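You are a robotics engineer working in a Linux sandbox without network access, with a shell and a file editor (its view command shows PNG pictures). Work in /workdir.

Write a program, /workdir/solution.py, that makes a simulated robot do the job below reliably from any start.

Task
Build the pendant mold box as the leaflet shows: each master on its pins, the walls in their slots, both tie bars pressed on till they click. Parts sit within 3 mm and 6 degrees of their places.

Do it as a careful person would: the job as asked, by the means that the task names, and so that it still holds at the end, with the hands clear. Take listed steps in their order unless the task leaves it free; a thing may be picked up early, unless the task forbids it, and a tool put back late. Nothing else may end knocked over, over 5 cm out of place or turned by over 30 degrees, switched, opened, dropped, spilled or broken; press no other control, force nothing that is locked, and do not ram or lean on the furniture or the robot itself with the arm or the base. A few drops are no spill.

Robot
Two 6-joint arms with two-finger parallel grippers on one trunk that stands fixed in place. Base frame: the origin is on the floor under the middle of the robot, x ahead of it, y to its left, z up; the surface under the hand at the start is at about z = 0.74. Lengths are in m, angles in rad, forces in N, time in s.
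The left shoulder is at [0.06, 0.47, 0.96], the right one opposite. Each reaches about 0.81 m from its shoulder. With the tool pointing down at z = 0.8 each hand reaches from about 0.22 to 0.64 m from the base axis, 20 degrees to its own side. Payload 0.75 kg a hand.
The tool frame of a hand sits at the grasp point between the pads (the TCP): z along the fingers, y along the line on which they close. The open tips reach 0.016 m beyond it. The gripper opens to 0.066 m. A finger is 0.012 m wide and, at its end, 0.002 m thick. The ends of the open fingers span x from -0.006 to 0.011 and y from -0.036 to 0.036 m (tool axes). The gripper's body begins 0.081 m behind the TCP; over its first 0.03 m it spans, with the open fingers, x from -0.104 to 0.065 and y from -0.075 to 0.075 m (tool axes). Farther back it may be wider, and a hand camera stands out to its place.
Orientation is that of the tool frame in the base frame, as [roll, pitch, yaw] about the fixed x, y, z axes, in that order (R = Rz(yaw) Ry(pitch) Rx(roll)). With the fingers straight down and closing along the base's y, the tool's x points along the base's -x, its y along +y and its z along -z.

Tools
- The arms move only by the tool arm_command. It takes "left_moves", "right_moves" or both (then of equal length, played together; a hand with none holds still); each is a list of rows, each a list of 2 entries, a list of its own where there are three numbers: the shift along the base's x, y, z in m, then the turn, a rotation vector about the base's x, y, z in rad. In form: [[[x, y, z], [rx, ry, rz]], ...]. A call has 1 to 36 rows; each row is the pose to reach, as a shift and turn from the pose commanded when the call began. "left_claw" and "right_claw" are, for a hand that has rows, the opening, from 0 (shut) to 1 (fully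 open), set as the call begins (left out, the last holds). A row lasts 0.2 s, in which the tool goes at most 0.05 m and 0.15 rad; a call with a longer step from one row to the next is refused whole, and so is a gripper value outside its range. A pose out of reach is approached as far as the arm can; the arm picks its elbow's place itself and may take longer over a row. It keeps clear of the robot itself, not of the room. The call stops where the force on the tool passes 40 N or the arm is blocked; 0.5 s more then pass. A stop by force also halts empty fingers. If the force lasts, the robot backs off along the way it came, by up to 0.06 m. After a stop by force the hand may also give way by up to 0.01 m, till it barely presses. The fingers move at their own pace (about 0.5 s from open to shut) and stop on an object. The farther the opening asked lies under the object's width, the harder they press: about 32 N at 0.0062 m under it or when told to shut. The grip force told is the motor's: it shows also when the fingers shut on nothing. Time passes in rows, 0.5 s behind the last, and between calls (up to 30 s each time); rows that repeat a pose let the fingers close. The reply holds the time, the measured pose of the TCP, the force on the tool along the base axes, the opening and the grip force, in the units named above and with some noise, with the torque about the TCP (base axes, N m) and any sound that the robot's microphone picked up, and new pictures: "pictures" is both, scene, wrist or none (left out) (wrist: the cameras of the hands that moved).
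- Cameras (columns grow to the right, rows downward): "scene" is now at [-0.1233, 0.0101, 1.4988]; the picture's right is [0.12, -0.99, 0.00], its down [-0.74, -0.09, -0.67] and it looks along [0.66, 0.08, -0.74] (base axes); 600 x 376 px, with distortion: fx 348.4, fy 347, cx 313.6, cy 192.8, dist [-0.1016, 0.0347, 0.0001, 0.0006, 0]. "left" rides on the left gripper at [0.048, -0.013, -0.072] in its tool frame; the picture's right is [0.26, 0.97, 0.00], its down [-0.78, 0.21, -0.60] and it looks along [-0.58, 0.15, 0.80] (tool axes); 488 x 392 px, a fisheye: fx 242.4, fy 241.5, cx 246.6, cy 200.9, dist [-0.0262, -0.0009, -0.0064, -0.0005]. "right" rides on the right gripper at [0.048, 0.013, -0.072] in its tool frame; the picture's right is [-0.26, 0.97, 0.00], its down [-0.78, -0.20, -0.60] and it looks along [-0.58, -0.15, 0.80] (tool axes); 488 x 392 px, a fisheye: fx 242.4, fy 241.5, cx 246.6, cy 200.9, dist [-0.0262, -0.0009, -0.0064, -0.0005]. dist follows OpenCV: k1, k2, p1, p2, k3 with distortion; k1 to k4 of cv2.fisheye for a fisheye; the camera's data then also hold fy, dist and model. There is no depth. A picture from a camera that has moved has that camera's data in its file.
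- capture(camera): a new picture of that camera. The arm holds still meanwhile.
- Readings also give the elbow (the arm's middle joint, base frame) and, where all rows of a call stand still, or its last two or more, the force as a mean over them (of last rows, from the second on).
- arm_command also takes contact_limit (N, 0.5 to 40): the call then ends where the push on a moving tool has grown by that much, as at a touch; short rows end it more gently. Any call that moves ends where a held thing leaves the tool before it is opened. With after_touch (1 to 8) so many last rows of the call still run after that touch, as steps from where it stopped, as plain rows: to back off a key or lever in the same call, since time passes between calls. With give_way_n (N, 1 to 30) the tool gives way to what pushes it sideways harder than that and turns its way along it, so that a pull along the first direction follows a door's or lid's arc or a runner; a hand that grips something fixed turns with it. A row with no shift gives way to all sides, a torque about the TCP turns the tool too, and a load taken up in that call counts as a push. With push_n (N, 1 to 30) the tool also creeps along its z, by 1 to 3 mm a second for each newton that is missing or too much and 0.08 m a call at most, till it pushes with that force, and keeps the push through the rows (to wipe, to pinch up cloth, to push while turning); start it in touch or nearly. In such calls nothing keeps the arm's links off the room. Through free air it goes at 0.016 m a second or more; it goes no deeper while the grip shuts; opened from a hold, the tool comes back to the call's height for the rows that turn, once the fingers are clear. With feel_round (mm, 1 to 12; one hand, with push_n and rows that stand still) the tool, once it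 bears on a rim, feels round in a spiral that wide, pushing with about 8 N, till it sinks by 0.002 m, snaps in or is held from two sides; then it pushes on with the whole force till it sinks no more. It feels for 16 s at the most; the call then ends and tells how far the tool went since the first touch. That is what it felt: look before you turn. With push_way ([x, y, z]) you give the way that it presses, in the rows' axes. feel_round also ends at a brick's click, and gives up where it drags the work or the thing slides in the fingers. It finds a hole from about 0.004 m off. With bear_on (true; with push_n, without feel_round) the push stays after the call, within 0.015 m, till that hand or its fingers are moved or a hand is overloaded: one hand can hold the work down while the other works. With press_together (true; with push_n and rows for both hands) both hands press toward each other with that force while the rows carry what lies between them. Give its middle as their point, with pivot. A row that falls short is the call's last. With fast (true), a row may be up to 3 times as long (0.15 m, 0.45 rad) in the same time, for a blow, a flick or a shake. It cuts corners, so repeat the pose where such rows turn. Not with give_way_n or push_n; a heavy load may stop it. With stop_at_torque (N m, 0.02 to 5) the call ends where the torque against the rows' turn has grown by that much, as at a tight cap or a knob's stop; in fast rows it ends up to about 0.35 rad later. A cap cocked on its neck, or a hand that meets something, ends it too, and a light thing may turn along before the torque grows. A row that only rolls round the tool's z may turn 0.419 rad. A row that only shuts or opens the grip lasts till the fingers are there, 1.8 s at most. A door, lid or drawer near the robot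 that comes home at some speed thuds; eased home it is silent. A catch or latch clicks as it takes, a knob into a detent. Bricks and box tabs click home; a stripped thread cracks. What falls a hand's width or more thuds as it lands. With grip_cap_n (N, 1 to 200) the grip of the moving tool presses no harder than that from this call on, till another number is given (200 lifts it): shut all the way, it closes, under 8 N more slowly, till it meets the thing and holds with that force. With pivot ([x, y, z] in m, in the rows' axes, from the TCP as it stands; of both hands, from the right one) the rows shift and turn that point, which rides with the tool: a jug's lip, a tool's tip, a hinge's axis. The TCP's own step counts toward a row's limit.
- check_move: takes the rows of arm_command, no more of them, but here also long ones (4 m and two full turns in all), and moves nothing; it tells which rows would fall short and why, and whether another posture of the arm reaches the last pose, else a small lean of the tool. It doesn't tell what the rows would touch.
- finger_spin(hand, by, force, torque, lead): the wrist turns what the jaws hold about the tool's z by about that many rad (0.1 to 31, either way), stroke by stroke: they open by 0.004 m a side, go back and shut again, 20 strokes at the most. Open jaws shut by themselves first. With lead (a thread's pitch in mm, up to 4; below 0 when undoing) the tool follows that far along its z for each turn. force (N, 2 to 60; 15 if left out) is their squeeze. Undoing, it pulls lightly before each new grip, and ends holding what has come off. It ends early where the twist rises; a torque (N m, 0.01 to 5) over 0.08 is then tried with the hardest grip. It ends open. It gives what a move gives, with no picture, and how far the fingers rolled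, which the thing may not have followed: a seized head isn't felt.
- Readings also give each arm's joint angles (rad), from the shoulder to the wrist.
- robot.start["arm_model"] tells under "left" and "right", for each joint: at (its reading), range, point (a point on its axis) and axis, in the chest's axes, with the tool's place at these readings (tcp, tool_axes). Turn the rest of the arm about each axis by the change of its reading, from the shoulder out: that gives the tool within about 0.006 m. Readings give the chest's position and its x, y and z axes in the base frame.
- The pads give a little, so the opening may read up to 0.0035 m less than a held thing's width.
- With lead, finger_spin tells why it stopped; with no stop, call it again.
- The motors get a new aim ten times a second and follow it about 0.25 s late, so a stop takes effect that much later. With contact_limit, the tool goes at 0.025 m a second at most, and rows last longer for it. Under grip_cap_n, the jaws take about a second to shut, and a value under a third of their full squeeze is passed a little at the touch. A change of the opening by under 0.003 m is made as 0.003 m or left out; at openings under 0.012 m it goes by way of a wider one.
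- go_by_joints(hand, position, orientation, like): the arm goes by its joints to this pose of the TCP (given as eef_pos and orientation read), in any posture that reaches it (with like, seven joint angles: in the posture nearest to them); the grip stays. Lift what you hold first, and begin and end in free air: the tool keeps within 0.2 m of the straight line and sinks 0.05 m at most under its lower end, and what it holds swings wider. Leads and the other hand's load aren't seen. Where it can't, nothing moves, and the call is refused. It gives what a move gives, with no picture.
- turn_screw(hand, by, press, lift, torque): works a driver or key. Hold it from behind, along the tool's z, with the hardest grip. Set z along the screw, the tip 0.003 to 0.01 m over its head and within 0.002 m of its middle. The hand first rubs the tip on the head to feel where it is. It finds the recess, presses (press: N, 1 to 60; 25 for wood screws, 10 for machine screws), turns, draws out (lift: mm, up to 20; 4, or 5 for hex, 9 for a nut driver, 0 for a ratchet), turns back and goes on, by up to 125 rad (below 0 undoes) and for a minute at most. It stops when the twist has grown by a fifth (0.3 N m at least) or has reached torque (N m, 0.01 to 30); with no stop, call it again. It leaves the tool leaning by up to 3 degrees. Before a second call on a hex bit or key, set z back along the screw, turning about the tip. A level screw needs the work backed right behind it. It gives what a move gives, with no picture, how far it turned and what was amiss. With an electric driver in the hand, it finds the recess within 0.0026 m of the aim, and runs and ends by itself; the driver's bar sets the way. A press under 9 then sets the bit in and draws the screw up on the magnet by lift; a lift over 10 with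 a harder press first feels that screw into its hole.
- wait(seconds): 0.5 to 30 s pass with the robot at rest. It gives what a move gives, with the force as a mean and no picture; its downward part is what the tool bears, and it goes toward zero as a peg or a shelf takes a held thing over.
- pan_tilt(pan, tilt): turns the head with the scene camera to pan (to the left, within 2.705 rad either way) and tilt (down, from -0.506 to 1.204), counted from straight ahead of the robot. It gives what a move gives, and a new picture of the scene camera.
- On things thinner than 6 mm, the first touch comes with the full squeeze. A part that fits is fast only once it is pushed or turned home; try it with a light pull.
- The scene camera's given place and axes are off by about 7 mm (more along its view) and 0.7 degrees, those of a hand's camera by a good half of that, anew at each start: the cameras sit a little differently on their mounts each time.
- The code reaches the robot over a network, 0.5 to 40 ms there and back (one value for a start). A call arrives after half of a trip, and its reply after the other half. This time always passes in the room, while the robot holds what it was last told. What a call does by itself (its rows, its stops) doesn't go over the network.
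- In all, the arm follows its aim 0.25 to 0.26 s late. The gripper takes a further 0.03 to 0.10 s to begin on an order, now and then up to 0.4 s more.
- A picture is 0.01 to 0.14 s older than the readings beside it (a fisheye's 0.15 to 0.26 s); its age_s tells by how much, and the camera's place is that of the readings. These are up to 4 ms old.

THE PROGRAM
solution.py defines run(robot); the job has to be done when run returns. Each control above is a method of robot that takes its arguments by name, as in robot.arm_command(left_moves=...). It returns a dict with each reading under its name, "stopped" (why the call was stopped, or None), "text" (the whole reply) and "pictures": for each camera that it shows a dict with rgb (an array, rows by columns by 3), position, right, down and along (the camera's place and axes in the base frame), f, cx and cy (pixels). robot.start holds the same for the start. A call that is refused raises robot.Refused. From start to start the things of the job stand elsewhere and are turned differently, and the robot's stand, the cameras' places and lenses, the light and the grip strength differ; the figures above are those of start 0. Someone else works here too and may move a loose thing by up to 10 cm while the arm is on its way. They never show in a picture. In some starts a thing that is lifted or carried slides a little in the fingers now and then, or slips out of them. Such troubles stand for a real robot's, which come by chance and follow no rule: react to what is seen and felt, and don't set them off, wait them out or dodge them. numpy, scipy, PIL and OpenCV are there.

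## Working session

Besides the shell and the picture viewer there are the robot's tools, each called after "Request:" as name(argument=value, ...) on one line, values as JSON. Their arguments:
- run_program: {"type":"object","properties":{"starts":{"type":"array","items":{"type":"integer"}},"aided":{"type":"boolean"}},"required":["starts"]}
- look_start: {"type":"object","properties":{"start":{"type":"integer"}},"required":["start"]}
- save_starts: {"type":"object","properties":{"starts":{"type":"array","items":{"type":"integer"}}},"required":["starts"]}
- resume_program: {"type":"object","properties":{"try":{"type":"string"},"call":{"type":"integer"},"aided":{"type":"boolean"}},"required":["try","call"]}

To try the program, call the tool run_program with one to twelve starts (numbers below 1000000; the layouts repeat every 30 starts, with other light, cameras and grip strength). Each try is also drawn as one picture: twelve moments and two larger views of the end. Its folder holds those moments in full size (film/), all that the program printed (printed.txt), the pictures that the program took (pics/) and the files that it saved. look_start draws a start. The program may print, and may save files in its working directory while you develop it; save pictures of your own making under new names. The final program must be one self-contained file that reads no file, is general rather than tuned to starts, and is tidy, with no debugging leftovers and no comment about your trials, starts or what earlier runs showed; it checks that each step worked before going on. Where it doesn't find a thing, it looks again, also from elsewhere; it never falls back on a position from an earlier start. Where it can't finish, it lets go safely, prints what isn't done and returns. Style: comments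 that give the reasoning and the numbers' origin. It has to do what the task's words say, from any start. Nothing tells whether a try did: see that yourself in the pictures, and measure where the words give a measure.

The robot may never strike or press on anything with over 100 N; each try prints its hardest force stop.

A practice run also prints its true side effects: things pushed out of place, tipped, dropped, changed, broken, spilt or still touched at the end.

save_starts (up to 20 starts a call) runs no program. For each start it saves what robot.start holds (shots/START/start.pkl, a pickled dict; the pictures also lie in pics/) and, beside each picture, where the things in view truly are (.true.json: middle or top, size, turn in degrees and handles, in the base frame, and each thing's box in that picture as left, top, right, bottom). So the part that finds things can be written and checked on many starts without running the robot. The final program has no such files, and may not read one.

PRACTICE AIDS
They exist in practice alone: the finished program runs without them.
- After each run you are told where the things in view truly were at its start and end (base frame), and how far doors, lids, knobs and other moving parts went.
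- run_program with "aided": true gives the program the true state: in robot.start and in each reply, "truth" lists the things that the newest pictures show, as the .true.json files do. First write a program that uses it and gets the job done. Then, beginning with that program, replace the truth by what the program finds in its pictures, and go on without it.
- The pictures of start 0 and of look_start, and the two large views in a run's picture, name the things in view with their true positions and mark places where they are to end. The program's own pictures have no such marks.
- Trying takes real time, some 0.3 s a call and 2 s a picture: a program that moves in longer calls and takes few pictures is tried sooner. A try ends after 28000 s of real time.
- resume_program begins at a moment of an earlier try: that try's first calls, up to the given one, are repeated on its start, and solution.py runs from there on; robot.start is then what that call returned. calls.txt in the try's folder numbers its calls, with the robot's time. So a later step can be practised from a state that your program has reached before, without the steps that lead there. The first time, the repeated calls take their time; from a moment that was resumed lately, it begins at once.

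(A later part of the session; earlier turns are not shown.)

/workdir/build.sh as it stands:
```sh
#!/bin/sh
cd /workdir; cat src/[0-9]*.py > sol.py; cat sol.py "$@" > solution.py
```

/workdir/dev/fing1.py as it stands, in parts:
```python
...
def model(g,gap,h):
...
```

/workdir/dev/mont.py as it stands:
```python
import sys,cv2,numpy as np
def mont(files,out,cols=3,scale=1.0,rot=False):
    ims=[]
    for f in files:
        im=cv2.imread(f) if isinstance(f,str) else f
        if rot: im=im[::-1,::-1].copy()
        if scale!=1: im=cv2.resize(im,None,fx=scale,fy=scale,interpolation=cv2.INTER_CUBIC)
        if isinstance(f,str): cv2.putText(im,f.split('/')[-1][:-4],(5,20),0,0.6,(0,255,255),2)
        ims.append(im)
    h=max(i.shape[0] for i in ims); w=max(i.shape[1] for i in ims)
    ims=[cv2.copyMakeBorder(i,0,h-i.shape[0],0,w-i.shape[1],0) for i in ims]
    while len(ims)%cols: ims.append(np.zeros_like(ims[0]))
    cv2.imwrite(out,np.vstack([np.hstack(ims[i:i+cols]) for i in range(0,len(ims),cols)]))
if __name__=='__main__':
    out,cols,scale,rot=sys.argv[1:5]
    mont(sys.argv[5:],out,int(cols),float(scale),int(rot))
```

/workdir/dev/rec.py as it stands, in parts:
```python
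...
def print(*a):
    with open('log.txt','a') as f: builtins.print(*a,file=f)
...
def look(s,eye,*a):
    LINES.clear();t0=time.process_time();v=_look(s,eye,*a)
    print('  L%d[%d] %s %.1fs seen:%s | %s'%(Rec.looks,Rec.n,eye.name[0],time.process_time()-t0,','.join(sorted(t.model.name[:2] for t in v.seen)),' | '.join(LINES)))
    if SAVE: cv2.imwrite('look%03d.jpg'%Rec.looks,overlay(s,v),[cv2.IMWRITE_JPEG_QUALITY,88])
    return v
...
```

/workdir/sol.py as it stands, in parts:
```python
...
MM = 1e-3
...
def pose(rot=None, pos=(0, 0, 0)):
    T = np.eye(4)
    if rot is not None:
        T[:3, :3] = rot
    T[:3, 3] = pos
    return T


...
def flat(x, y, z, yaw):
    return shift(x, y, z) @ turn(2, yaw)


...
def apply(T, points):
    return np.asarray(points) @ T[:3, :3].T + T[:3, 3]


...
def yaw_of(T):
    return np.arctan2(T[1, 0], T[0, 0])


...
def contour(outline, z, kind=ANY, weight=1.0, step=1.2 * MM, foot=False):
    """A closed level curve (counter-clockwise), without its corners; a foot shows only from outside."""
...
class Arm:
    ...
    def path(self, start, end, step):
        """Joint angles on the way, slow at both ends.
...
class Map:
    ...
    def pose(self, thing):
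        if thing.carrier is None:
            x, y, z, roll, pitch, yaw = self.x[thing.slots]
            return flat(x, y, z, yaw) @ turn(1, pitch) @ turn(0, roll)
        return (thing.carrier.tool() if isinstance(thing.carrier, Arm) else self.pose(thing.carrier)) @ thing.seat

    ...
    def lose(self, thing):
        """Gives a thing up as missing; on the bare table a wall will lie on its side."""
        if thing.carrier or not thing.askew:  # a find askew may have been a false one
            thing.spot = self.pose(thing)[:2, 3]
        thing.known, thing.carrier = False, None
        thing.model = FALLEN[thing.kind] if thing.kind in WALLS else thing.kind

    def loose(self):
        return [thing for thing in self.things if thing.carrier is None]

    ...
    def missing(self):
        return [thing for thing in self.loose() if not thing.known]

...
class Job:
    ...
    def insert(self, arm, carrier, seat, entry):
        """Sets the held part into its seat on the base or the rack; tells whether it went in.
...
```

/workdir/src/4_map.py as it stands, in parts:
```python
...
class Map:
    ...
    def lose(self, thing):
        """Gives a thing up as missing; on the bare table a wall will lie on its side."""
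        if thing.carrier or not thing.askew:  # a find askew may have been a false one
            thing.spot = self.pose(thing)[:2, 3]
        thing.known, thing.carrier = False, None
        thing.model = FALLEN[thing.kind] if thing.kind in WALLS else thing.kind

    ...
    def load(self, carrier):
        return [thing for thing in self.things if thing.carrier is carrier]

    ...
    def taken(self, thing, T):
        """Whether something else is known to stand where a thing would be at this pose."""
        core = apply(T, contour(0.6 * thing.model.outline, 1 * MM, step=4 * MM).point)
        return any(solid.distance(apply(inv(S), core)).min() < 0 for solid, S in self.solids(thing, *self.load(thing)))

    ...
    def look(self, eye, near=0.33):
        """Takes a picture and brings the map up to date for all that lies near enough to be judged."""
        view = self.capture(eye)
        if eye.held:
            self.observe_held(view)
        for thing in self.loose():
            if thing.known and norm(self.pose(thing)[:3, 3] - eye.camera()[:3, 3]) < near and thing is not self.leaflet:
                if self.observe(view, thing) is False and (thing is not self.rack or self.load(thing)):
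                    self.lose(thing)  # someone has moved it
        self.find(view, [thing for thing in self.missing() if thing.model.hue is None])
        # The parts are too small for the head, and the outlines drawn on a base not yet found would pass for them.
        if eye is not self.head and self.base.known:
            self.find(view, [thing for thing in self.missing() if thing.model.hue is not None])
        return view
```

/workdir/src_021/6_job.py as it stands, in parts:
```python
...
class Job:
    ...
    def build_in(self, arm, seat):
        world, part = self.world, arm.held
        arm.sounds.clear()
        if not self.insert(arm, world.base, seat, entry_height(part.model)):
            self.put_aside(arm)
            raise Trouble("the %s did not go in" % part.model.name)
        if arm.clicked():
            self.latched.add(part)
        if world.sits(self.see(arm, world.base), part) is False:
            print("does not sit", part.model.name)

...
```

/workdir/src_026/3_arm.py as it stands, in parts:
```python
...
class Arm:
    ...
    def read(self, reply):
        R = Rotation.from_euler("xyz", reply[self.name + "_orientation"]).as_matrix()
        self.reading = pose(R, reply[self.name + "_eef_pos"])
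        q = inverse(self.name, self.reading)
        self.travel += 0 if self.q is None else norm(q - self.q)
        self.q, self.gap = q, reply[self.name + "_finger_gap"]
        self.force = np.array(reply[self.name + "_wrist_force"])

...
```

```bash
cd /workdir && cat dev/ed.py | head -30; cat > /tmp/e.py <<'E'
import re
p='src/4_map.py'; s=open(p).read()
def sub(a,b):
    global s
    assert s.count(a)==1,(a,s.count(a)); s=s.replace(a,b)
sub('''        """Gives a thing up as missing; on the bare table a wall will lie on its side."""
''','''        """Gives a thing up as missing; on the bare table a wall will lie on its side."""
        if thing is self.rack and not self.load(thing):
            return  # it can be found only by its walls, so it had better be kept where it was last seen
''')
sub("is False and (thing is not self.rack or self.load(thing)):","is False:")
sub('''        core = apply(T, contour(0.6 * thing.model.outline, 1 * MM, step=4 * MM).point)
''','''        resting = flat(*T[:2, 3], thing.model.rest, yaw_of(T))  # a first fit is the least sure of its height
        core = apply(resting, contour(0.6 * thing.model.outline, 1 * MM, step=4 * MM).point)
''')
open(p,'w').write(s)
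E
python /tmp/e.py; cat src/3_arm.py
```

```text
import glob
def _file(a):
    fs=[f for f in sorted(glob.glob('/workdir/src/[0-9]*.py')) if a in open(f).read()]
    if len(fs)!=1 or open(fs[0]).read().count(a)!=1: print('!! FAILED',len(fs),repr(a[:70])); return None
    return fs[0]
def sub(a,b):
    f=_file(a)
    if f: s=open(f).read(); open(f,'w').write(s.replace(a,b))
def between(a,b,new):
    f=_file(a)
    if f:
        s=open(f).read(); i=s.index(a); j=len(s) if b is None else s.find(b,i)
        if j<0: print('!! FAILED end',b); return
        open(f,'w').write(s[:i]+new+s[j:])
# ---------------------------------------------------------------- arm kinematics and motion
# Link sizes are those of robot.start["arm_model"]: the upper arm goes 0.3 m up and 0.06 m ahead,
# the forearm is 0.3 m long, and the TCP lies 0.2 m from the wrist.

SHOULDER = {"left": np.array([0.06, 0.47, 0.96]), "right": np.array([0.06, -0.47, 0.96])}
UPPER, CRANK, FORE, WRIST = np.hypot(0.3, 0.06), np.arctan2(0.06, 0.3), 0.3, 0.2
OPENING = 0.066
TOUCH = np.zeros(3)  # as a force: a move that may meet something
CRUISE = 1.07  # height of the wrist at which the tips and a held wall clear the finished box by 2 cm


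def forward(hand, q):
    return (shift(*SHOULDER[hand]) @ turn(2, q[0]) @ turn(1, q[1]) @ shift(0.06, 0, 0.3) @ turn(1, q[2])
            @ shift(z=FORE) @ turn(2, q[3]) @ turn(1, q[4]) @ turn(2, q[5]) @ shift(z=WRIST))


def inverse(hand, T):
    """Joint angles (elbow up) for one pose or an array of them; beyond reach the elbow comes out straight."""
    R = T[..., :3, :3]
    w = T[..., :3, 3] - WRIST * R[..., 2] - SHOULDER[hand]
    bend = np.arccos(np.clip((norm(w) ** 2 - UPPER ** 2 - FORE ** 2) / (2 * UPPER * FORE), -1, 1))
    swing = np.arctan2(w[..., 1], w[..., 0])
    slope = np.arctan2(norm(w[..., :2]), w[..., 2]) + np.arctan2(UPPER * np.sin(bend), FORE + UPPER * np.cos(bend))
    y = np.stack([-np.sin(swing), np.cos(swing), 0 * swing], -1)
    z = np.stack([np.cos(swing) * np.sin(slope), np.sin(swing) * np.sin(slope), np.cos(slope)], -1)
    W = np.stack([np.cross(y, z), y, z], -2) @ R
    return np.stack([swing, slope - bend - CRANK, bend + CRANK, np.arctan2(W[..., 1, 2], W[..., 0, 2]),
                     np.arccos(np.clip(W[..., 2, 2], -1, 1)), np.arctan2(W[..., 2, 1], -W[..., 2, 0])], -1)


def jacobian(hand, q):
    return np.array([change(forward(hand, q), forward(hand, q + 1e-5 * v)) * 1e5 for v in np.eye(6)]).T


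def slack(q):
    """How far (rad) a posture stays from the stretched arm and from the joints' ends."""
    return np.min([q[..., 2] - 0.42, 2 * (1.22 - q[..., 1]), 2.98 - np.abs(q[..., 5]), q[..., 4] - 0.3,
                   2.15 - q[..., 4], 1.5 - np.abs(q[..., 3])], axis=0)


def raised(tools):
    tools = np.array(tools)
    tools[..., 2, 3] = CRUISE + WRIST * tools[..., 2, 2]
    return tools


class Head:
    """The scene camera; its offset is a small move in its own frame."""

    name, held = "scene", None

    def __init__(self, offset, slots):
        self.offset, self.slots, self.pose = offset, slots, np.eye(4)

    def camera(self):
        return self.pose @ from_vector(self.offset)


class Arm:
    """Moves one arm to true poses, in spite of its soft joints.

    A joint comes to rest short of its command by its friction band, and the whole arm sags. Bands
    and sag are learnt from every free move and added to the next command. A move ends with the
    command in the middle of the bands, where the joints neither creep nor push.
    """

    # Joint steps below these (0.25 mm at the tool) are left out: the motors don't follow them.
    LEAST = np.array([0.5, 0.5, 0.7, 1.2, 1.2, 2.0]) * 1e-3
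    STIFFNESS = np.array([160, 240, 240, 40, 90, 30])  # N m / rad, from how the read torques grow in a push
    SCATTER = np.array([1.0, 1.0, 1.5, 4, 4, 3]) * 1e-3  # of one arrival, in m and rad

    def __init__(self, robot, name, offset, slots):
        self.robot, self.name = robot, name
        self.offset, self.slots = offset, slots  # true less read joint angles; the Map keeps them up to date
        self.mount, self.glances = nominal_mount(name), []
        self.held, self.leeway = None, None  # a Thing, and how well its seat in the hand is known
        self.q, self.travel, self.sounds, self.failures = None, 0.0, [], []
        self.sag, self.band = np.zeros(6), np.array([4.2, 10.5, 5.8, 2, 3, 5.4]) * 1e-3
        self.doubt = np.diag(np.r_[[6] * 3, [15] * 3, 0.3 * self.band / 1e-3] * 1e-3) ** 2
        self.read(robot.start)
        self.command = pose(DOWN[:3, :3], self.aim(self.q)[:3, 3])  # the hands start out pointing down

    def read(self, reply):
        R = Rotation.from_euler("xyz", reply[self.name + "_orientation"]).as_matrix()
        self.reading = pose(R, reply[self.name + "_eef_pos"])
        q = inverse(self.name, self.reading)
        self.travel += 0 if self.q is None else norm(q - self.q)
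        self.q, self.gap = q, reply[self.name + "_finger_gap"]
        self.force = np.array(reply[self.name + "_wrist_force"])

    def tool(self):
        return forward(self.name, self.q + self.offset)

    def camera(self):
        return self.tool() @ self.mount

    def above(self, T, more=0.0):
        """The pose at cruising height or more, drawn toward the shoulder if it would be out of reach there."""
        T = shift(z=more) @ raised(T)
        while inverse(self.name, T)[2] < 0.42:
            T = shift(*3 * MM * unit(SHOULDER[self.name][:2] - (T[:2, 3] - WRIST * T[:2, 2]))) @ T
        return T

    def calibrate(self, data):
        """Finds how the camera sits on the hand from the open fingers; a mean of pictures blurs the rest away."""
        self.glances.append(data["rgb"].astype(np.float32))
        picture, nominal = Picture(dict(data, rgb=np.mean(self.glances, 0))), nominal_mount(self.name)
        edges = finger_edges(self.gap).moved(inv(nominal))
        edges = edges[picture.free(picture.project(edges.point))]
        trials = grid(span(6 * MM, MM), span(6 * MM, MM), span(15 * MM, 1.5 * MM), [0])
        start = flat(*trials[search_edges(picture, np.eye(4), edges[::2], trials).argmax()])
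        fit = fit_edges(picture, start, lambda T: edges, spread([2.2, 2.2, 4.6], 0.4), prior_pose=np.eye(4))
        if fit.share > 0.5:
            self.mount = nominal @ inv(fit.T)

    def aim(self, q):
        """The command that holds these joint readings against gravity."""
        weight = np.array([0, 0.028 * norm(forward(self.name, q)[:2, 3] - SHOULDER[self.name][:2]),
                           0.04 * np.sin(q[1] + q[2]) - 0.03, 0, 0, 0])
        return nudged(forward(self.name, q - weight), -self.sag)

    def send(self, commands, **options):
        """Plays commanded poses, a call for each 30 rows; tells whether they all ran."""
        rows = []
        for A, B in zip([self.command] + commands, commands):
            step = change(A, B)
            count = 1 + int(max(norm(step[:3]) / 0.045, norm(step[3:]) / 0.14))  # the limits of one row
            rows += [nudged(A, step * (k + 1) / count) for k in range(count)]
        for first in range(0, len(rows), 30):
            part = rows[first:first + 30]
            moves = [change(self.command, T).reshape(2, 3).tolist() for T in part]
            reply = self.robot.arm_command(**{self.name + "_moves": moves}, **options)
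            self.read(reply)
            self.sounds += re.findall(r"\b(snap|click|pop)", " ".join(re.findall("heard: .*", reply["text"])))
            if reply["stopped"] or "as far as the arm can" in reply["text"]:
                self.command = self.reading  # the robot has done the same
                self.doubt[:6, :6] += np.diag(3 * self.SCATTER) ** 2
                return False
            self.command = part[-1]
        return True

    def path(self, start, end, step):
        """Joint angles on the way, slow at both ends.

        The wrist goes straight, so it stays within reach, and the hand turns about the upright the
        way round that its last joint allows, so that what it holds stays level.
        """
        A, B = (forward(self.name, q) @ shift(z=-WRIST) for q in (start, end))
        yaw = end[0] - start[0] - end[5] + start[5]
        rest = change(A, pose((turn(2, -yaw) @ B)[:3, :3], B[:3, 3]))
        count = int(np.ceil(1.25 * max(norm(rest[:3]) / step, abs(yaw + rest[5]) / 0.1, norm(rest[3:]) / 0.07, 0.1)))
        t = np.arange(1, count + 1) / count
        wrists = [nudged(nudged(A, s * rest), np.r_[0, 0, 0, 0, 0, s * yaw]) for s in t - np.sin(2 * np.pi * t) / 25]
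        return list(inverse(self.name, np.array(wrists) @ shift(z=WRIST)))

    def lead(self, q, force):
        """How far each joint's command has to lie ahead for the tool to push with this force, and not aside."""
        return force @ jacobian(self.name, q)[:3] / self.STIFFNESS

    def follow(self, targets, step=0.03, force=None, **options):
        """Goes through true tool poses, pushing with a force; with none, the free arrival teaches the friction."""
        ends = [inverse(self.name, T) - self.offset for T in targets]
        if slack(np.array(ends)).min() < -0.15:
            raise Trouble("a pose is out of the %s arm's reach" % self.name)
        mark, way, commands = self.q, np.zeros(6), []
        for q in sum((self.path(a, b, step) for a, b in zip([self.q] + ends, ends)), []):
            moved = np.abs(q - mark) > self.LEAST
            way, mark = np.where(moved, np.sign(q - mark), way), np.where(moved, q, mark)
            commands.append(self.aim(q + self.band * way + (0 if force is None else self.lead(q, force))))
        self.doubt[:6, :6] += np.diag(2 * self.SCATTER) ** 2 * min(norm(ends[-1] - self.q) + 0.02, 1)
        done = self.send(commands + [commands[-1]] * 2 + [self.aim(ends[-1])] * (force is None), **options)
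        if done and force is None:
            self.learn(ends[-1], way)
        return done

    def learn(self, q, way):
        """One Kalman step on the sag and the bands, from how the arrival missed."""
        wanted, J = forward(self.name, q), jacobian(self.name, q)
        H, idle = np.c_[np.eye(6), -J * way], J * self.band * (way == 0)
        gain = self.doubt @ H.T @ np.linalg.inv(H @ self.doubt @ H.T + np.diag(self.SCATTER ** 2) + idle @ idle.T)
        step = gain @ change(wanted, self.reading)
        self.sag, self.band = self.sag + step[:6], np.clip(self.band + step[6:], 0, 0.03)
        self.doubt -= gain @ H @ self.doubt

    def miss(self, target):
        """Distance from a pose, with turns counted at 50 mm."""
        error = change(self.tool(), target)
        return np.hypot(norm(error[:3]), 0.05 * norm(error[3:]))

    def move(self, *targets, step=0.03, within=4 * MM, **options):
        """A free move, touched up till it ends close enough."""
        for _ in range(4):
            if not self.follow(targets, step, **options):
                raise Trouble("the %s arm was stopped on its way" % self.name)
            if self.miss(targets[-1]) < within:
                break
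            targets = targets[-1:]

    def clicked(self):
        """Whether the last sound was that of a catch taking, not of one letting go."""
        return bool(self.sounds) and self.sounds[-1] != "pop"

    def press(self, most):
        """Pushes down harder and harder, and straight by the force readings, till it clicks; then eases off."""
        q, start, force = self.q, self.reading[2, 3], np.zeros(3)
        for _ in range(9):
            force -= np.clip((0, 0, most + 3) - self.force, -6, 6) * (0.5, 0.5, 1)
            if not self.send([self.aim(q + self.lead(q, force))] * 3) or self.clicked() or self.force[2] > most:
                break
            if start - self.reading[2, 3] > 9 * MM:
                break  # the tips have slid off
        self.send([self.aim(self.q)] * 2)

    def claw(self, gap):
        return {self.name + "_claw": float(np.clip(gap / OPENING, 0, 1))}

    def grip(self, gap):
        self.send([self.command] * 4, **self.claw(gap))
```

```bash
cd /workdir && cat src/5_plan.py
```

```text
# ---------------------------------------------------------------- choosing grasps, spots and paths

def hand_points():
    """Points on the underside of the shut hand, and which way each moves as it opens."""
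    ends = np.array([[(7, 0, 16), (18, 5, -38)], [(-3, 0, 16), (-29, 7, -57)], [(7, 2.3, 16), (18, 25.4, -38)],
                     [(-3, 2.3, 16), (-20, 26.5, -57)], [(2, 2.3, 16), (0, 26, -42)]])
    finger = np.vstack([np.linspace(a, b, 9) for a, b in ends] + [
        grid([23, 26], [6, 16, 26.5], [-43]), grid([-34, -8, 18], [6, 30], [-57])])
    body = np.vstack([grid(np.linspace(-104, 65, 8), np.linspace(-75, 75, 7), [-81]),
                      grid([35, 70], [-30, 0, 30], [-58]), grid([-80, 90], [-50, 0, 50], [-130])])  # with the camera
    sides = np.r_[np.ones(len(finger)), -np.ones(len(finger)), np.zeros(len(body))]
    return np.vstack([finger, finger * (1, -1, 1), body]) * MM, np.outer(sides, (0, 0.5, 0))


class Space:
    """How far a point is, sideways, from all that reaches up to its height.

    Nothing on the table overhangs, so a pose that is clear can also be reached from straight above.
    """

    PIXEL, CORNER, SHAPE = 2 * MM, np.array([0.0, -0.65]), (480, 650)
    LEVELS = TABLE + np.r_[np.arange(1, 100, 4), np.arange(100, 300, 25)] * MM
    HAND, OPENS = hand_points()

    def __init__(self, solids, floor=TABLE):
        top = np.zeros(self.SHAPE)
        for solid, T in solids:
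            cells = self.cell(apply(T, solid.points))
            box = tuple(slice(c.min(), c.max() + 1) for c in cells)
            xy = np.stack(np.mgrid[box], -1) * self.PIXEL + self.CORNER
            planes = solid.planes @ inv(T)
            room = -(xy @ planes[:, :2].T + planes[:, 3])
            roof, side = planes[:, 2] > 0.05, np.abs(planes[:, 2]) <= 0.05
            inside = (room[..., side] > -self.PIXEL / 2).all(-1)
            top[box] = np.maximum(top[box], (room[..., roof] / planes[roof, 2]).min(-1) * inside)
        self.distance = self.PIXEL * np.array([cv2.distanceTransform(
            np.uint8(top <= max(level, floor + MM)), cv2.DIST_L2, 5) for level in self.LEVELS])

    def cell(self, X):
        return tuple(np.clip(np.round((X[..., k] - self.CORNER[k]) / self.PIXEL), 0, self.SHAPE[k] - 1).astype(int)
                     for k in (0, 1))

    def distances(self, poses, points):
        X = points @ poses[:, :3, :3].transpose(0, 2, 1) + poses[:, None, :3, 3]
        level = np.maximum(np.searchsorted(self.LEVELS, X[..., 2] - 3 * MM) - 1, 0)
        return self.distance[(level, *self.cell(X))] * (X[..., 2] > TABLE - MM)

    def room(self, poses, points):
        """The least distance of these points, for each of the poses."""
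        return self.distances(poses, points).min(1)

    def hand_room(self, tools, gaps):
        gaps = np.broadcast_to(gaps, len(tools))
        return np.concatenate([self.room(tools[k:k + 4000], self.HAND + self.OPENS * gaps[k:k + 4000, None, None])
                               for k in range(0, max(len(tools), 1), 4000)])


class Grasps:
    """Ways to hold a thing: tool poses in its frame, the widths gripped, and how much each is disliked."""

    def __init__(self, grips, tips, pitches=(0,), rolls=(0,), askew=False):
        """A grip is (closing direction in degrees, x, y, width in mm, cost); tips is their height in the thing."""
        rows = []
        for (angle, x, y, width, cost), flip, pitch, roll in itertools.product(grips, (-90, 90), pitches, rolls):
            # A lean lowers one corner of the 10 mm wide tips, or one of the open fingers. Beside a thing
            # that lies askew there may be room for that, and the higher finger has to get low enough.
            lift = 5 * abs(np.sin(pitch * DEG)) + (-width / 2 if askew else width / 2 + 6) * abs(np.sin(roll * DEG))
            tool = hand_pose(x * MM, y * MM, (tips + lift) * MM, (angle + flip) * DEG, pitch * DEG, roll * DEG)
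            rows.append((tool @ shift(-PAD_X, 0, -TIP), width * MM, cost + (pitch / 35) ** 2 + (roll / 18) ** 2))
        self.tools, self.widths, self.costs = map(np.array, zip(*rows))


def grips_across(model):
    """Grips all along a bar or wall, the nearer its middle the better."""
    half_x, half_y = model.outline.max(0) / MM
    return [(90, x, 0, 2 * half_y, 0.25 * (x / 30) ** 2) for x in np.linspace(8 - half_x, half_x - 8, 11)]


def wall_grasps(model):
    """Best a little off the middle, so that both ends show; nearer an end and with a lean, the hand reaches farther."""
    half = model.outline[:, 0].max() / MM
    grasps = Grasps([(90, s * (half - end), 0, 5, cost) for s in (1, -1) for end, cost in ((48, 0), (32, 0.3))],
                    TIPS[model], LEANS[1:])
    grasps.costs += 3 * (grasps.tools[:, 0, 0] * grasps.tools[:, 0, 3] < 0)
    return grasps


LEANS = (-35, -26, -18, -9, 0, 9, 18, 26)  # beyond these the camera or the housing nears the table
# The grips are where the outlines have two parallel sides; one on a sharp tip is second choice.
GRIPS = {
    HEART: [(0, 0, 7.6, 38, 0)] + [grip for s in (1, -1) for grip in (
        (12 * s, 0, 7.4, 38, 0.1), (48 * s, 1.5 * s, 5.5, 32, 0.1), (72 * s, 6 * s, 0, 36, 0.5))],
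    FLOWER: [(a, 0, 0, 33, 0) if a % 60 else (a, 0, 0, 36, 1) for a in range(0, 180, 30)],
    TEARDROP: [(a, 0, -5.5, 29, 0) for a in range(-30, 31, 15)] + [(90, 0, 0, 40, 0.6)],
    DISC: [(a, 0, 0, 34, 0) for a in range(0, 180, 20)],
    **{model: grips_across(model) for model in (BAR, *WALLS, *FALLEN.values())}}
TIPS = {**dict.fromkeys((*MASTERS, BAR), 2.5), **dict.fromkeys(WALLS, 18),
        **{lying: 8 if model is BAR else 0.5 for model, lying in FALLEN.items()}}
GRASPS = {
    **{model: Grasps(GRIPS[model], TIPS[model], LEANS) for model in MASTERS},
    **{model: wall_grasps(model) for model in WALLS},
    # A fallen part is held off its middle, which leaves room for the hand that takes it over.
    **{model: Grasps(GRIPS[model][:4] + GRIPS[model][-4:], TIPS[model], LEANS) for model in FALLEN.values()},
    BAR: Grasps([(90, x, 0, 22, 0.25 * (x / 30) ** 2) for x in (-28, -12, 0, 12, 28)], 4, LEANS)}
# Just to move it, a part may also be taken by an end and with a sideways lean.
ROLLS = (-20, -14, -7, 0, 7, 14, 20)
MOVING_GRASPS = {**GRASPS, BAR: Grasps(GRIPS[BAR], TIPS[BAR], LEANS + (34,), ROLLS)}
STRAY_GRASPS = {model: Grasps(GRIPS[model], TIPS[model], LEANS, ROLLS, True) for model in GRIPS}
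POST_GRASPS = [Grasps([(a, *post[:2, 3] / MM, 20, 0) for a in (0, 90)], 24, LEANS) for post in POSTS]
# Where the shut fingertips can be set on top of a part.
PRESSES = {model: Grasps([(a, x * model.radius / MM, 0, 0, 12 * x ** 2) for a in range(0, 180, 30)
                          for x in span(0.34, 0.17)], model.height / MM, LEANS) for model in GRIPS}
IMPOSSIBLE = -20  # any merit below this
PLAY = 7 * MM  # on each side of a thing as the fingers come down; half of it when they let go


def backed(tools):
    """Where the hand takes its last look before it slides onto a thing along its fingers."""
    return tools @ shift(z=-0.03)


def platform_room(tools, gaps):
    """The least distance from the robot's platform, at these poses and on the way there."""
    points = Space.HAND + Space.OPENS * gaps[:, None, None]
    room = []
    for poses, underside in ((tools, PLATFORM_UNDERSIDE), (backed(tools), TABLE)):
        x, z = ((points * poses[:, None, k, :3]).sum(-1) + poses[:, k, 3:] for k in (0, 2))
        room.append(np.hypot(np.maximum(x - PLATFORM_EDGE, 0), z - np.clip(z, underside, PLATFORM_TOP)).min(1))
    return np.minimum(*room)


def ease(arm, space, tools, gaps, least, spare=0.13):
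    """How easily tool poses can be come down to: 2 is freely, 0 with just the margins, IMPOSSIBLE not at all.

    The margins are `least` from things, `spare` from the joints' ends, and 11 mm from the platform,
    which the robot shuns by its own, less exact readings. Half of them may be given up at a price.
    """
    shape, tools = tools.shape[:-2], tools.reshape(-1, 4, 4)
    gaps = np.broadcast_to(gaps, shape).ravel()
    reach = np.minimum(slack(inverse(arm.name, tools)), slack(inverse(arm.name, raised(tools))) + 0.09)
    room, able = np.zeros(len(tools)), reach > 0.45 * spare
    room[able] = space.hand_room(tools[able], gaps[able])
    near = (room > 0) & (tools[:, 0, 3] < 0.34)
    room[near] = np.minimum(room[near], platform_room(tools[near], gaps[near]) - 11 * MM + least)
    kept = np.minimum(np.minimum(reach / spare, room / least), 1)
    merit = (np.sqrt(np.clip((reach - spare) / 0.35, 0, 1)) + np.sqrt(np.clip((room - least) / (9 * MM), 0, 1))
             - 6 * (1 - kept))
    for T in arm.failures:  # what went wrong once is tried in another way
        merit -= np.exp(-(norm(tools[:, :3, 3] - T[:3, 3]) / 0.03) ** 2 - 4 * ((tools - T)[:, :3, :3] ** 2).sum((1, 2)))
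    return np.where(kept > 0.45, merit, 5 * IMPOSSIBLE).reshape(shape)


def hands_apart(tools, gap, other_gap):
    """How far a hand at these poses stays from the other hand, in whose frame they are given."""
    X = (Space.HAND + Space.OPENS * gap) @ tools[:, :3, :3].transpose(0, 2, 1) + tools[:, None, :3, 3]
    solids = fingers(np.eye(4), other_gap) + [(Solid(Space.HAND[Space.OPENS[:, 1] == 0]), np.eye(4))]
    return np.min([solid.distance(apply(inv(T), X)).min(1) for solid, T in solids], 0)


def resting(arm, tools):
    """These poses of a hand, raised or lowered till what it holds or an open fingertip just meets the table."""
    tips = grid([-3 * MM, 7 * MM], np.array([-1, 1]) * (arm.gap / 2 + PLAY + 3 * MM), [TIP])
    points = np.vstack([apply(arm.held.seat, arm.held.model.solids[0].points), tips])
    tools = np.array(tools)
    tools[..., 2, 3] = TABLE - (tools[..., 2, :3] @ points.T).min(-1)
    return tools


class Plan:
    """One pick and place: who takes what by which grasp, and where it goes."""

    def __init__(self, merit, arm, part, grasps, index, goal, play=PLAY):
        self.merit, self.arm, self.part, self.goal, self.play = merit, arm, part, goal, play
        self.grasp, self.width = grasps.tools[index], grasps.widths[index]


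def best_of(plans):
    return max(plans, key=lambda plan: plan.merit)


def ways_round(model, place):
    return np.array([place @ turn(2, angle) for angle in model.turns])


class Planner:
    """Chooses the hand and grasp for each part, and makes room or reach where there is none."""

    def __init__(self, world):
        self.world, self.arms = world, (world.left, world.right)
        # The table is convex, so it lies under all that is between the things as they first stood.
        self.table = ConvexHull(np.vstack([apply(world.pose(thing), contour(thing.model.outline, 0).point)[:, :2]
                                           for thing in world.loose() if thing.known])).equations
        # Which grasps have room at each place, either way round, when the parts before it are in.
        base, self.roomy = flat(0.45, 0, BASE.rest, 0), []
        solids = [(solid, base) for solid in BASE.solids]
        for model, place in PLACES:
            grasps, space = GRASPS[model], Space(solids, BASE.rest)
            self.roomy.append(np.array([space.hand_room(base @ goal @ grasps.tools, grasps.widths + PLAY) > 4 * MM
                                        for goal in ways_round(model, place)]))
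            solids.append((model.solids[0], base @ place))

    def route(self, arm, target):
        """Poses that lead to a target: up, across and down, by way of points nearer the shoulder if need be."""
        def drawn_in(T, by):
            return shift(*by * unit(SHOULDER[arm.name][:2] - T[:2, 3]), by) @ T

        space, options = Space(self.world.solids() + [PLATFORM]), []
        ends = [max(T, arm.above(T), key=lambda T: T[2, 3]) for T in (arm.tool(), target)]
        for by in (0, 0.04, 0.08, 0.13):
            stops = [ends[0], *(drawn_in(T, by) for T in ends if by), ends[1]]
            q = inverse(arm.name, np.array(stops))
            q = np.array(sum((arm.path(a, b, 0.02) for a, b in zip(q, q[1:])), []))
            tools = np.array([forward(arm.name, row) for row in q])
            room = space.hand_room(tools, arm.gap)
            if arm.held:
                underside = contour(arm.held.model.outline, -8 * MM).point
                room = np.minimum(room, space.room(tools @ arm.held.seat, underside))
            # The ends are what they are; only what is tighter than both counts against a route.
            tighter = min(room.min() - min(room[0], room[-1], 0.03), 0)
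            options.append((tighter + min(slack(q).min(), 0) - 0.02 * by, stops))
        return max(options, key=lambda option: option[0])[1] + [target]

    def on_table(self, xy, margin=0.0):
        return (xy @ self.table[:, :2].T + self.table[:, 2]).max(-1) < -margin

    def placing(self, arm, part, place, base=None):
        """For each grasp, the ease of setting the part in its place, and the better way round to do so."""
        world, grasps, goals = self.world, GRASPS[part.kind], ways_round(part.kind, place)
        if base is None:
            base, solids = world.pose(world.base), world.solids(part)
        else:
            solids = [(solid, base @ T) for solid, T in world.shape(world.base)[1]]
        space, tools = Space(solids, BASE.rest), base @ goals[:, None] @ grasps.tools
        merit = np.minimum(*(ease(arm, space, tools, grasps.widths + more, 2.5 * MM) for more in (0, PLAY)))
        return merit.max(0) - grasps.costs, goals[merit.argmax(0)]

    def picking(self, arm, part, grasps):
        """For each grasp, the ease of taking the part from where it is."""
        space = Space(self.world.solids(part))
        return ease(arm, space, self.world.pose(part) @ grasps.tools, grasps.widths + 2 * PLAY, 4 * MM)

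    def direct(self, arm, part, place):
        """A hand's best way to take a part from where it is to its place."""
        grasps = GRASPS[part.model]
        merit, goals = self.placing(arm, part, place)
        merit += self.picking(arm, part, grasps)
        best = merit.argmax()
        return Plan(merit[best], arm, part, grasps, best, goals[best])

    def onward(self, arm, tools, floor):
        """The ease of these poses for a hand that lets go of a part there; the nearer, the better."""
        merit = ease(arm, Space(self.world.solids(), floor), tools, arm.gap + PLAY, 1.0 * MM, 0.06)
        return merit - norm(tools[:, :2, 3] - arm.tool()[:2, 3])

    def placeable(self, arm, part, todo):
        """For each grasp, the ease of setting a part, upright, in the easiest of its free places."""
        return np.max([self.placing(arm, part, PLACES[k][1])[0] for k in todo if PLACES[k][0] is part.kind], 0)

    def builder(self, part, todo):
        """The hand that is better placed to build a part in."""
        return max(self.arms, key=lambda arm: self.placeable(arm, part, todo).max())

    def salvage(self, arm, part, todo):
        """A hand's best way to take up a part that lies askew or on its side.

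        There may be no room but right on top of other things, so these are tried lowered, too.
        """
        world, grasps = self.world, (STRAY_GRASPS if part.askew else GRASPS)[part.model]
        solids = world.solids(part) + [(solid, world.pose(world.base) @ T) for solid, T in PINS]
        tools, merit = world.pose(part) @ grasps.tools, []
        for lowered, play in itertools.product((0, 4 * MM, 7 * MM), (PLAY, 3 * MM)):
            space = Space([(solid, shift(z=-lowered) @ T) for solid, T in solids])
            risk = 0.25 * (lowered + PLAY - play) / MM
            merit.append(ease(arm, space, tools, grasps.widths + 2 * play, 3 * MM) - risk)
        merit = np.array(merit) - grasps.costs - 2 * np.maximum(0.8 + tools[:, 2, 2], 0)
        if part.model in WALLS:
            merit += 2 * (arm is self.builder(part, todo))
        elif part.model is not part.kind:  # held off its middle by the other hand, it can be handed over at once
            off_middle = np.abs(grasps.tools[:, 0] @ (0, 0, TIP, 1)) > 16 * MM
            merit += 2 * (arm is not self.builder(part, todo)) + 1.5 * off_middle
        way, best = np.unravel_index(merit.argmax(), merit.shape)
        return Plan(merit.max(), arm, part, grasps, best, None, (PLAY, 3 * MM)[way % 2])

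    def meeting(self, giver, taker, todo):
        """How to hand a fallen part over: the taker's Plan, whose goal is the giver's pose, and the seat as upright.

        The part is tilted about its length till both hands come at it from above, each from its own side.
        """
        part, space, options = giver.held, Space(self.world.solids()), []
        grasps = GRASPS[part.kind]
        poses = np.array([flat(x, y, CRUISE - 0.14, yaw * DEG) @ turn(0, tilt * DEG) for x, y, yaw, tilt in grid(
            (0.3, 0.36, 0.42), (-0.06, 0, 0.06), span(175, 15), (-55, -45, -35, 35, 45, 55))])
        poses = poses @ shift(z=-part.kind.height / 2)
        onward = np.maximum(self.placeable(taker, part, todo), -3 - grasps.costs)
        for seat in part.seat @ part.model.upright:
            gives = poses @ inv(seat)
            apart = np.minimum(*(hands_apart(seat @ tools, 5 * PLAY, giver.gap + 2 * PLAY)
                                 for tools in (grasps.tools, backed(grasps.tools))))
            merit = onward + np.where(apart > 5 * MM, np.minimum(apart / (6 * MM), 3), 5 * IMPOSSIBLE)
            for k in np.argsort(-merit)[:8]:
                total = merit[k]
                for arm, tools in ((giver, gives), (taker, poses @ grasps.tools[k])):
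                    own_side = -np.sign(SHOULDER[arm.name][1]) * tools[:, 1, 2]
                    too_level = 200 * np.maximum(0.4 + tools[:, 2, 2], 0)
                    total = total + own_side - too_level + ease(arm, space, tools, OPENING, 0.02)
                options.append((Plan(total.max(), taker, part, grasps, k, gives[total.argmax()]), seat))
        return max(options, key=lambda option: option[0].merit)

    def pressing(self, part, goal):
        """The best way to set the shut fingertips on a part, and to follow it to a goal."""
        here, presses, space, plans = self.world.pose(part), PRESSES[part.model], Space(self.world.solids(part)), []
        tools = shift(z=8 * MM) @ np.array([[here], [goal]]) @ presses.tools
        for arm in self.arms:
            merit = ease(arm, space, tools, 0, 4 * MM, 0.1).min(0)
            way = here @ presses.tools - arm.tool()
            merit -= presses.costs + 0.05 * (way[:, :3, :3] ** 2).sum((1, 2)) + 3 * norm(way[:, :3, 3])
            plans.append(Plan(merit.max(), arm, part, presses, merit.argmax(), goal))
        return best_of(plans)

    def way_out(self, part):
        """The pose with the most room round it that a part can be slid to in a straight line."""
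        here, space, options = self.world.pose(part), Space(self.world.solids(part) + [PLATFORM]), []
        rim = contour(part.model.outline * 0.95, part.model.height, step=5 * MM).point
        for angle in np.arange(0, 360, 15) * DEG:
            poses = np.array([shift(d * np.cos(angle), d * np.sin(angle)) for d in np.arange(0, 0.09, 0.005)]) @ here
            room = np.minimum(space.distances(poses, rim), 0.03)
            touching = (room == 0).sum(1)
            # Where both hands reach well is the better side to go.
            merit = room.mean(1) - 0.05 * norm(poses[:, :2, 3] - (0.33, 0)) - 0.03 * norm((poses - here)[:, :2, 3])
            options += zip(merit - (np.maximum.accumulate(touching) > touching[0]), poses)
        return max(options, key=lambda option: option[0])[1]

    def spots(self, model, space):
        """Free poses on the table."""
        xy = grid(np.arange(0.2, 0.62, 0.02), np.arange(-0.36, 0.4, 0.02))
        yaws = np.arange(0, 2 * np.pi / len(model.turns), 15 * DEG)
        spots = np.array([flat(x, y, TABLE, yaw) for x, y in xy[self.on_table(xy, 10 * MM)] for yaw in yaws])
        rim = contour(model.outline, 0, step=8 * MM).point
        spots = spots[(spots[:, 0, :3] @ rim.T).min(1) + spots[:, 0, 3] > PLATFORM_EDGE + 16 * MM]
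        return spots[space.room(spots, rim) > 16 * MM]

    def free_spot(self, arm, next_hand=None):
        """A pose of the hand that puts what it holds on bare table nearby, where the next hand can take it."""
        model, seat, space = arm.held.model, arm.held.seat, Space(self.world.solids())
        spots = self.spots(model, space)
        # The fingers stay level even if the part is cocked between them; it drops flat as they open.
        tools = resting(arm, spots @ inv(turn(0, np.arctan2(-seat[1, 2], -seat[2, 2])) @ seat))
        merit = self.onward(arm, tools, TABLE)
        if next_hand:
            merit += np.maximum(self.best_at(next_hand, space, spots, GRASPS[model], -GRASPS[model].costs)[0], -10)
        return tools[merit.argmax()]

    def viewpoint(self, spot):
        """The hand and the pose for a look at a spot, from a side that hasn't been tried yet."""
        leans = grid(np.arange(0, 360, 30), (-28, 0, 20)) * DEG
        tools = np.array([hand_pose(*spot, TABLE, *lean) @ shift(z=-0.22) for lean in leans])
        space = Space(self.world.solids())
        merit = np.array([ease(arm, space, tools, OPENING, 0.02) - 0.5 * bool(arm.held) for arm in self.arms])
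        hand, best = np.unravel_index(merit.argmax(), merit.shape)
        self.arms[hand].failures.append(tools[best])
        return self.arms[hand], tools[best]

    def relay(self, part, place, base=None, keep_out=()):
        """The best way to put a part down where a hand can then take it to its place."""
        world, model, here = self.world, part.model, self.world.pose(part)
        now = Space(world.solids(part))
        later = Space(world.solids(part) + list(keep_out)) if keep_out else now
        spots = self.spots(model, later)
        onward = np.max([self.best_at(arm, later, spots, GRASPS[model], self.placing(arm, part, place, base)[0])[0]
                         for arm in self.arms], 0)
        # Any other spot is still worth something if it lies nearer to where both hands reach.
        onward = np.where(onward > IMPOSSIBLE, onward, -2 - 10 * norm(spots[:, :2, 3] - (0.3, 0)))
        plans, grasps = [], MOVING_GRASPS[model]
        for arm in self.arms:
            merit, index = self.best_at(arm, now, spots, grasps, self.picking(arm, part, grasps) - grasps.costs)
            merit += 1.5 * onward - norm(spots[:, :2, 3] - here[:2, 3])
            best = merit.argmax()
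            plans.append(Plan(merit[best], arm, part, grasps, index[best], spots[best]))
        return best_of(plans)

    @staticmethod
    def best_at(arm, space, spots, grasps, merits):
        """For each spot the best merit and grasp, among grasps that have these merits from elsewhere."""
        good = np.argsort(-merits)[:np.clip((merits > IMPOSSIBLE).sum(), 1, 60)]
        total = np.full((len(spots), len(good)), -200.0)
        near = norm(spots[:, :2, 3] - SHOULDER[arm.name][:2]) < 0.74
        total[near] = merits[good] + ease(arm, space, spots[near, None] @ grasps.tools[good],
                                          grasps.widths[good] + 2 * PLAY, 8 * MM)
        return total.max(1), good[total.argmax(1)]

    def overreach(self, todo):
        """A measure for poses of the base: by how much the hardest place to do lies beyond where a hand works well."""
        # Flat parts can be passed on over the table, but a wall has to come straight from the rack.
        strain = {(arm, wall): 0.02 * np.maximum(1.4 - self.picking(arm, wall, GRASPS[wall.model]), 0)
                  for wall in self.world.load(self.world.rack) for arm in self.arms}

        def least(bases, k, wall=None):
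            model, place = PLACES[k]
            grasps, result = GRASPS[model], np.ones(len(bases))
            for arm in self.arms:
                extra = 0.015 * grasps.costs + ~self.roomy[k] + strain.get((arm, wall), 0)
                tools = bases[:, None] @ (ways_round(model, place)[:, None] @ grasps.tools)[extra < 0.1]
                stretch = norm(tools[..., :2, 3] - WRIST * tools[..., :2, 2] - SHOULDER[arm.name][:2])
                # At 0.582 m the arm is 2 cm short of straight.
                over = np.maximum(stretch - 0.582, 0.1 * (0.2 - slack(inverse(arm.name, tools))))
                result = np.minimum(result, (over + extra[extra < 0.1]).min(1, initial=1))
            return result

        def measure(bases):
            worst = [least(bases, k) for k in todo if PLACES[k][0] not in WALLS]
            for model in WALLS:
                places = [k for k in todo if PLACES[k][0] is model]
                walls = [part for part in self.world.load(self.world.rack) if part.model is model] + [None, None]
                if places:
                    worst.append(np.min([np.max([least(bases, *pair) for pair in zip(places, order)], 0)
                                         for order in itertools.permutations(walls[:len(places)])], 0))
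            return np.max(worst, 0)

        return measure

    def drag(self, todo, least):
        """The best straight pull on a post, of `least` cm or more.

        Gives a Plan, the base's poses on the way, and the parts that lie in that way.
        """
        world, start = self.world, self.world.pose(self.world.base)
        parts = [thing for thing in world.loose() if thing.model.hue is not None]
        now = Space(world.solids())
        fixed = Space(world.solids(world.base, *parts, *world.load(world.base)) + [PLATFORM])
        rim = contour(BASE.outline, -PLATE, step=12 * MM).point
        marks = [apply(world.pose(part), contour(part.model.outline, 0, step=8 * MM).point) for part in parts]
        overreach, options = self.overreach(todo), []
        for (post, grasps), angle in itertools.product(zip(POSTS, POST_GRASPS), np.arange(0, 360, 10) * DEG):
            way, poses = np.array([np.cos(angle), np.sin(angle), 0]), [start]
            if way @ unit(start[:3, :3] @ post[:3, 3]) < 0:
                continue  # pushed rather than pulled, the base would swerve
            for _ in range(24):
                # Sliding friction turns it toward the pull; 0.1 m is the radius at which it bears on the table.
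                lever = poses[-1][:3, :3] @ post[:3, 3]
                spin = np.cross(lever, way)[2] * 0.01 / (0.1 ** 2 + lever @ lever)
                poses.append(shift(*way * 0.01) @ poses[-1] @ post @ turn(2, spin) @ inv(post))
            poses = np.array(poses)
            room = fixed.room(poses, rim)
            gaps = np.array([[(np.abs(apply(inv(T), X)[:, :2]) - BASE.outline[2]).max(1).min() for X in marks]
                             for T in poses]).reshape(len(poses), -1)
            struck = np.maximum.accumulate(gaps < np.minimum(gaps[0] - MM, 0.015)) | (gaps < np.minimum(gaps[0], 0.03))
            over = overreach(poses)
            cost = (0.06 * np.arange(len(poses)) + 0.7 * struck.sum(1) + 150 * np.maximum(over, 0)
                    + 25 * np.maximum(over + 0.025, 0) + 100 * np.maximum(min(room[0], 0.025) - room, 0)
                    + np.abs(wrap(np.arctan2(poses[:, 1, 0], poses[:, 0, 0]) - yaw_of(start))))
            cost[(np.minimum.accumulate(room) < min(room[0], 12 * MM)) | ~self.on_table(poses[:, :2, 3], 0.05)] = np.inf
            end = least + cost[least:].argmin()
            for arm in self.arms:
                merit = np.minimum(ease(arm, now, start @ grasps.tools, 0.044, 5 * MM),
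                                   ease(arm, fixed, poses[end] @ grasps.tools, 0.044, 8 * MM)) - grasps.costs
                plan = Plan(merit.max() - cost[end], arm, world.base, grasps, merit.argmax(), poses[end], 12 * MM)
                options.append((plan, poses[:end + 1], [part for part, hit in zip(parts, struck[end]) if hit]))
        return max(options, key=lambda option: option[0].merit)
```

```bash
cd /workdir && ./build.sh dev/rec.py && cat > /tmp/a.py <<'E'
import sys; sys.path.insert(0,'dev'); sys.path.insert(0,'.')
from ld import *
import glob
for run in ['028_start254','028_start240','028_start247','028_start256']:
    w,v=load(run,2)
    w.capture=lambda eye:v
    w.look(v.eye,0.45)
    print(run,[(t.model.name[:5],np.round(w.pose(t)[:2,3],3).tolist()) for t in w.loose() if t.known])
w,v=load('028_start254',80)
for t in w.loose():
    if t.known and t is not w.leaflet: w.lose(t)
print([t.model.name for t in w.missing()])
w,v=load('028_start254',75)
w.capture=lambda eye:v
for t in w.loose():
    if t.known and t is not w.leaflet: w.lose(t)
w.look(v.eye,0.45)
print([(t.model.name[:5],np.round(w.pose(t)[:2,3],3).tolist()) for t in w.loose() if t.known])
for n in range(82,88):
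    w,v=load('028_start254',n); w.capture=lambda eye:v; w.rack.known=True
    w.look(v.eye,0.45)
    print(n,[(t.model.name[:5],np.round(w.pose(t)[:2,3],3).tolist()) for t in w.loose() if t.known])
E
python /tmp/a.py
```

```text
028_start254 [('leafl', [0.688, 0.048]), ('base', [0.511, 0.104]), ('rack', [0.333, 0.334]), ('flowe', [0.251, 0.182]), ('heart', [0.35, 0.224]), ('disc ', [0.244, 0.052]), ('teard', [0.34, 0.069]), ('tie b', [0.393, -0.123])]
028_start240 [('leafl', [0.674, 0.118]), ('base', [0.521, 0.102]), ('rack', [0.422, 0.291]), ('disc ', [0.394, -0.106]), ('tie b', [0.297, 0.065])]
028_start247 [('leafl', [0.743, 0.06]), ('base', [0.599, 0.158]), ('rack', [0.413, 0.391]), ('flowe', [0.311, -0.071]), ('heart', [0.452, 0.172]), ('teard', [0.331, 0.069])]
028_start256 [('leafl', [0.615, 0.026]), ('base', [0.345, 0.069]), ('rack', [0.384, 0.238])]
['base', 'tie bar', 'tie bar']
[('leafl', [0.696, 0.056]), ('rack', [0.337, 0.337])]
82 [('leafl', [0.696, 0.056]), ('rack', [0.337, 0.337])]
83 [('leafl', [0.696, 0.056]), ('rack', [0.337, 0.337])]
84 [('leafl', [0.696, 0.056]), ('rack', [0.337, 0.337])]
85 [('leafl', [0.696, 0.056]), ('rack', [0.337, 0.337])]
86 [('leafl', [0.696, 0.056]), ('rack', [0.337, 0.337])]
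87 [('leafl', [0.696, 0.056]), ('rack', [0.337, 0.337])]
```

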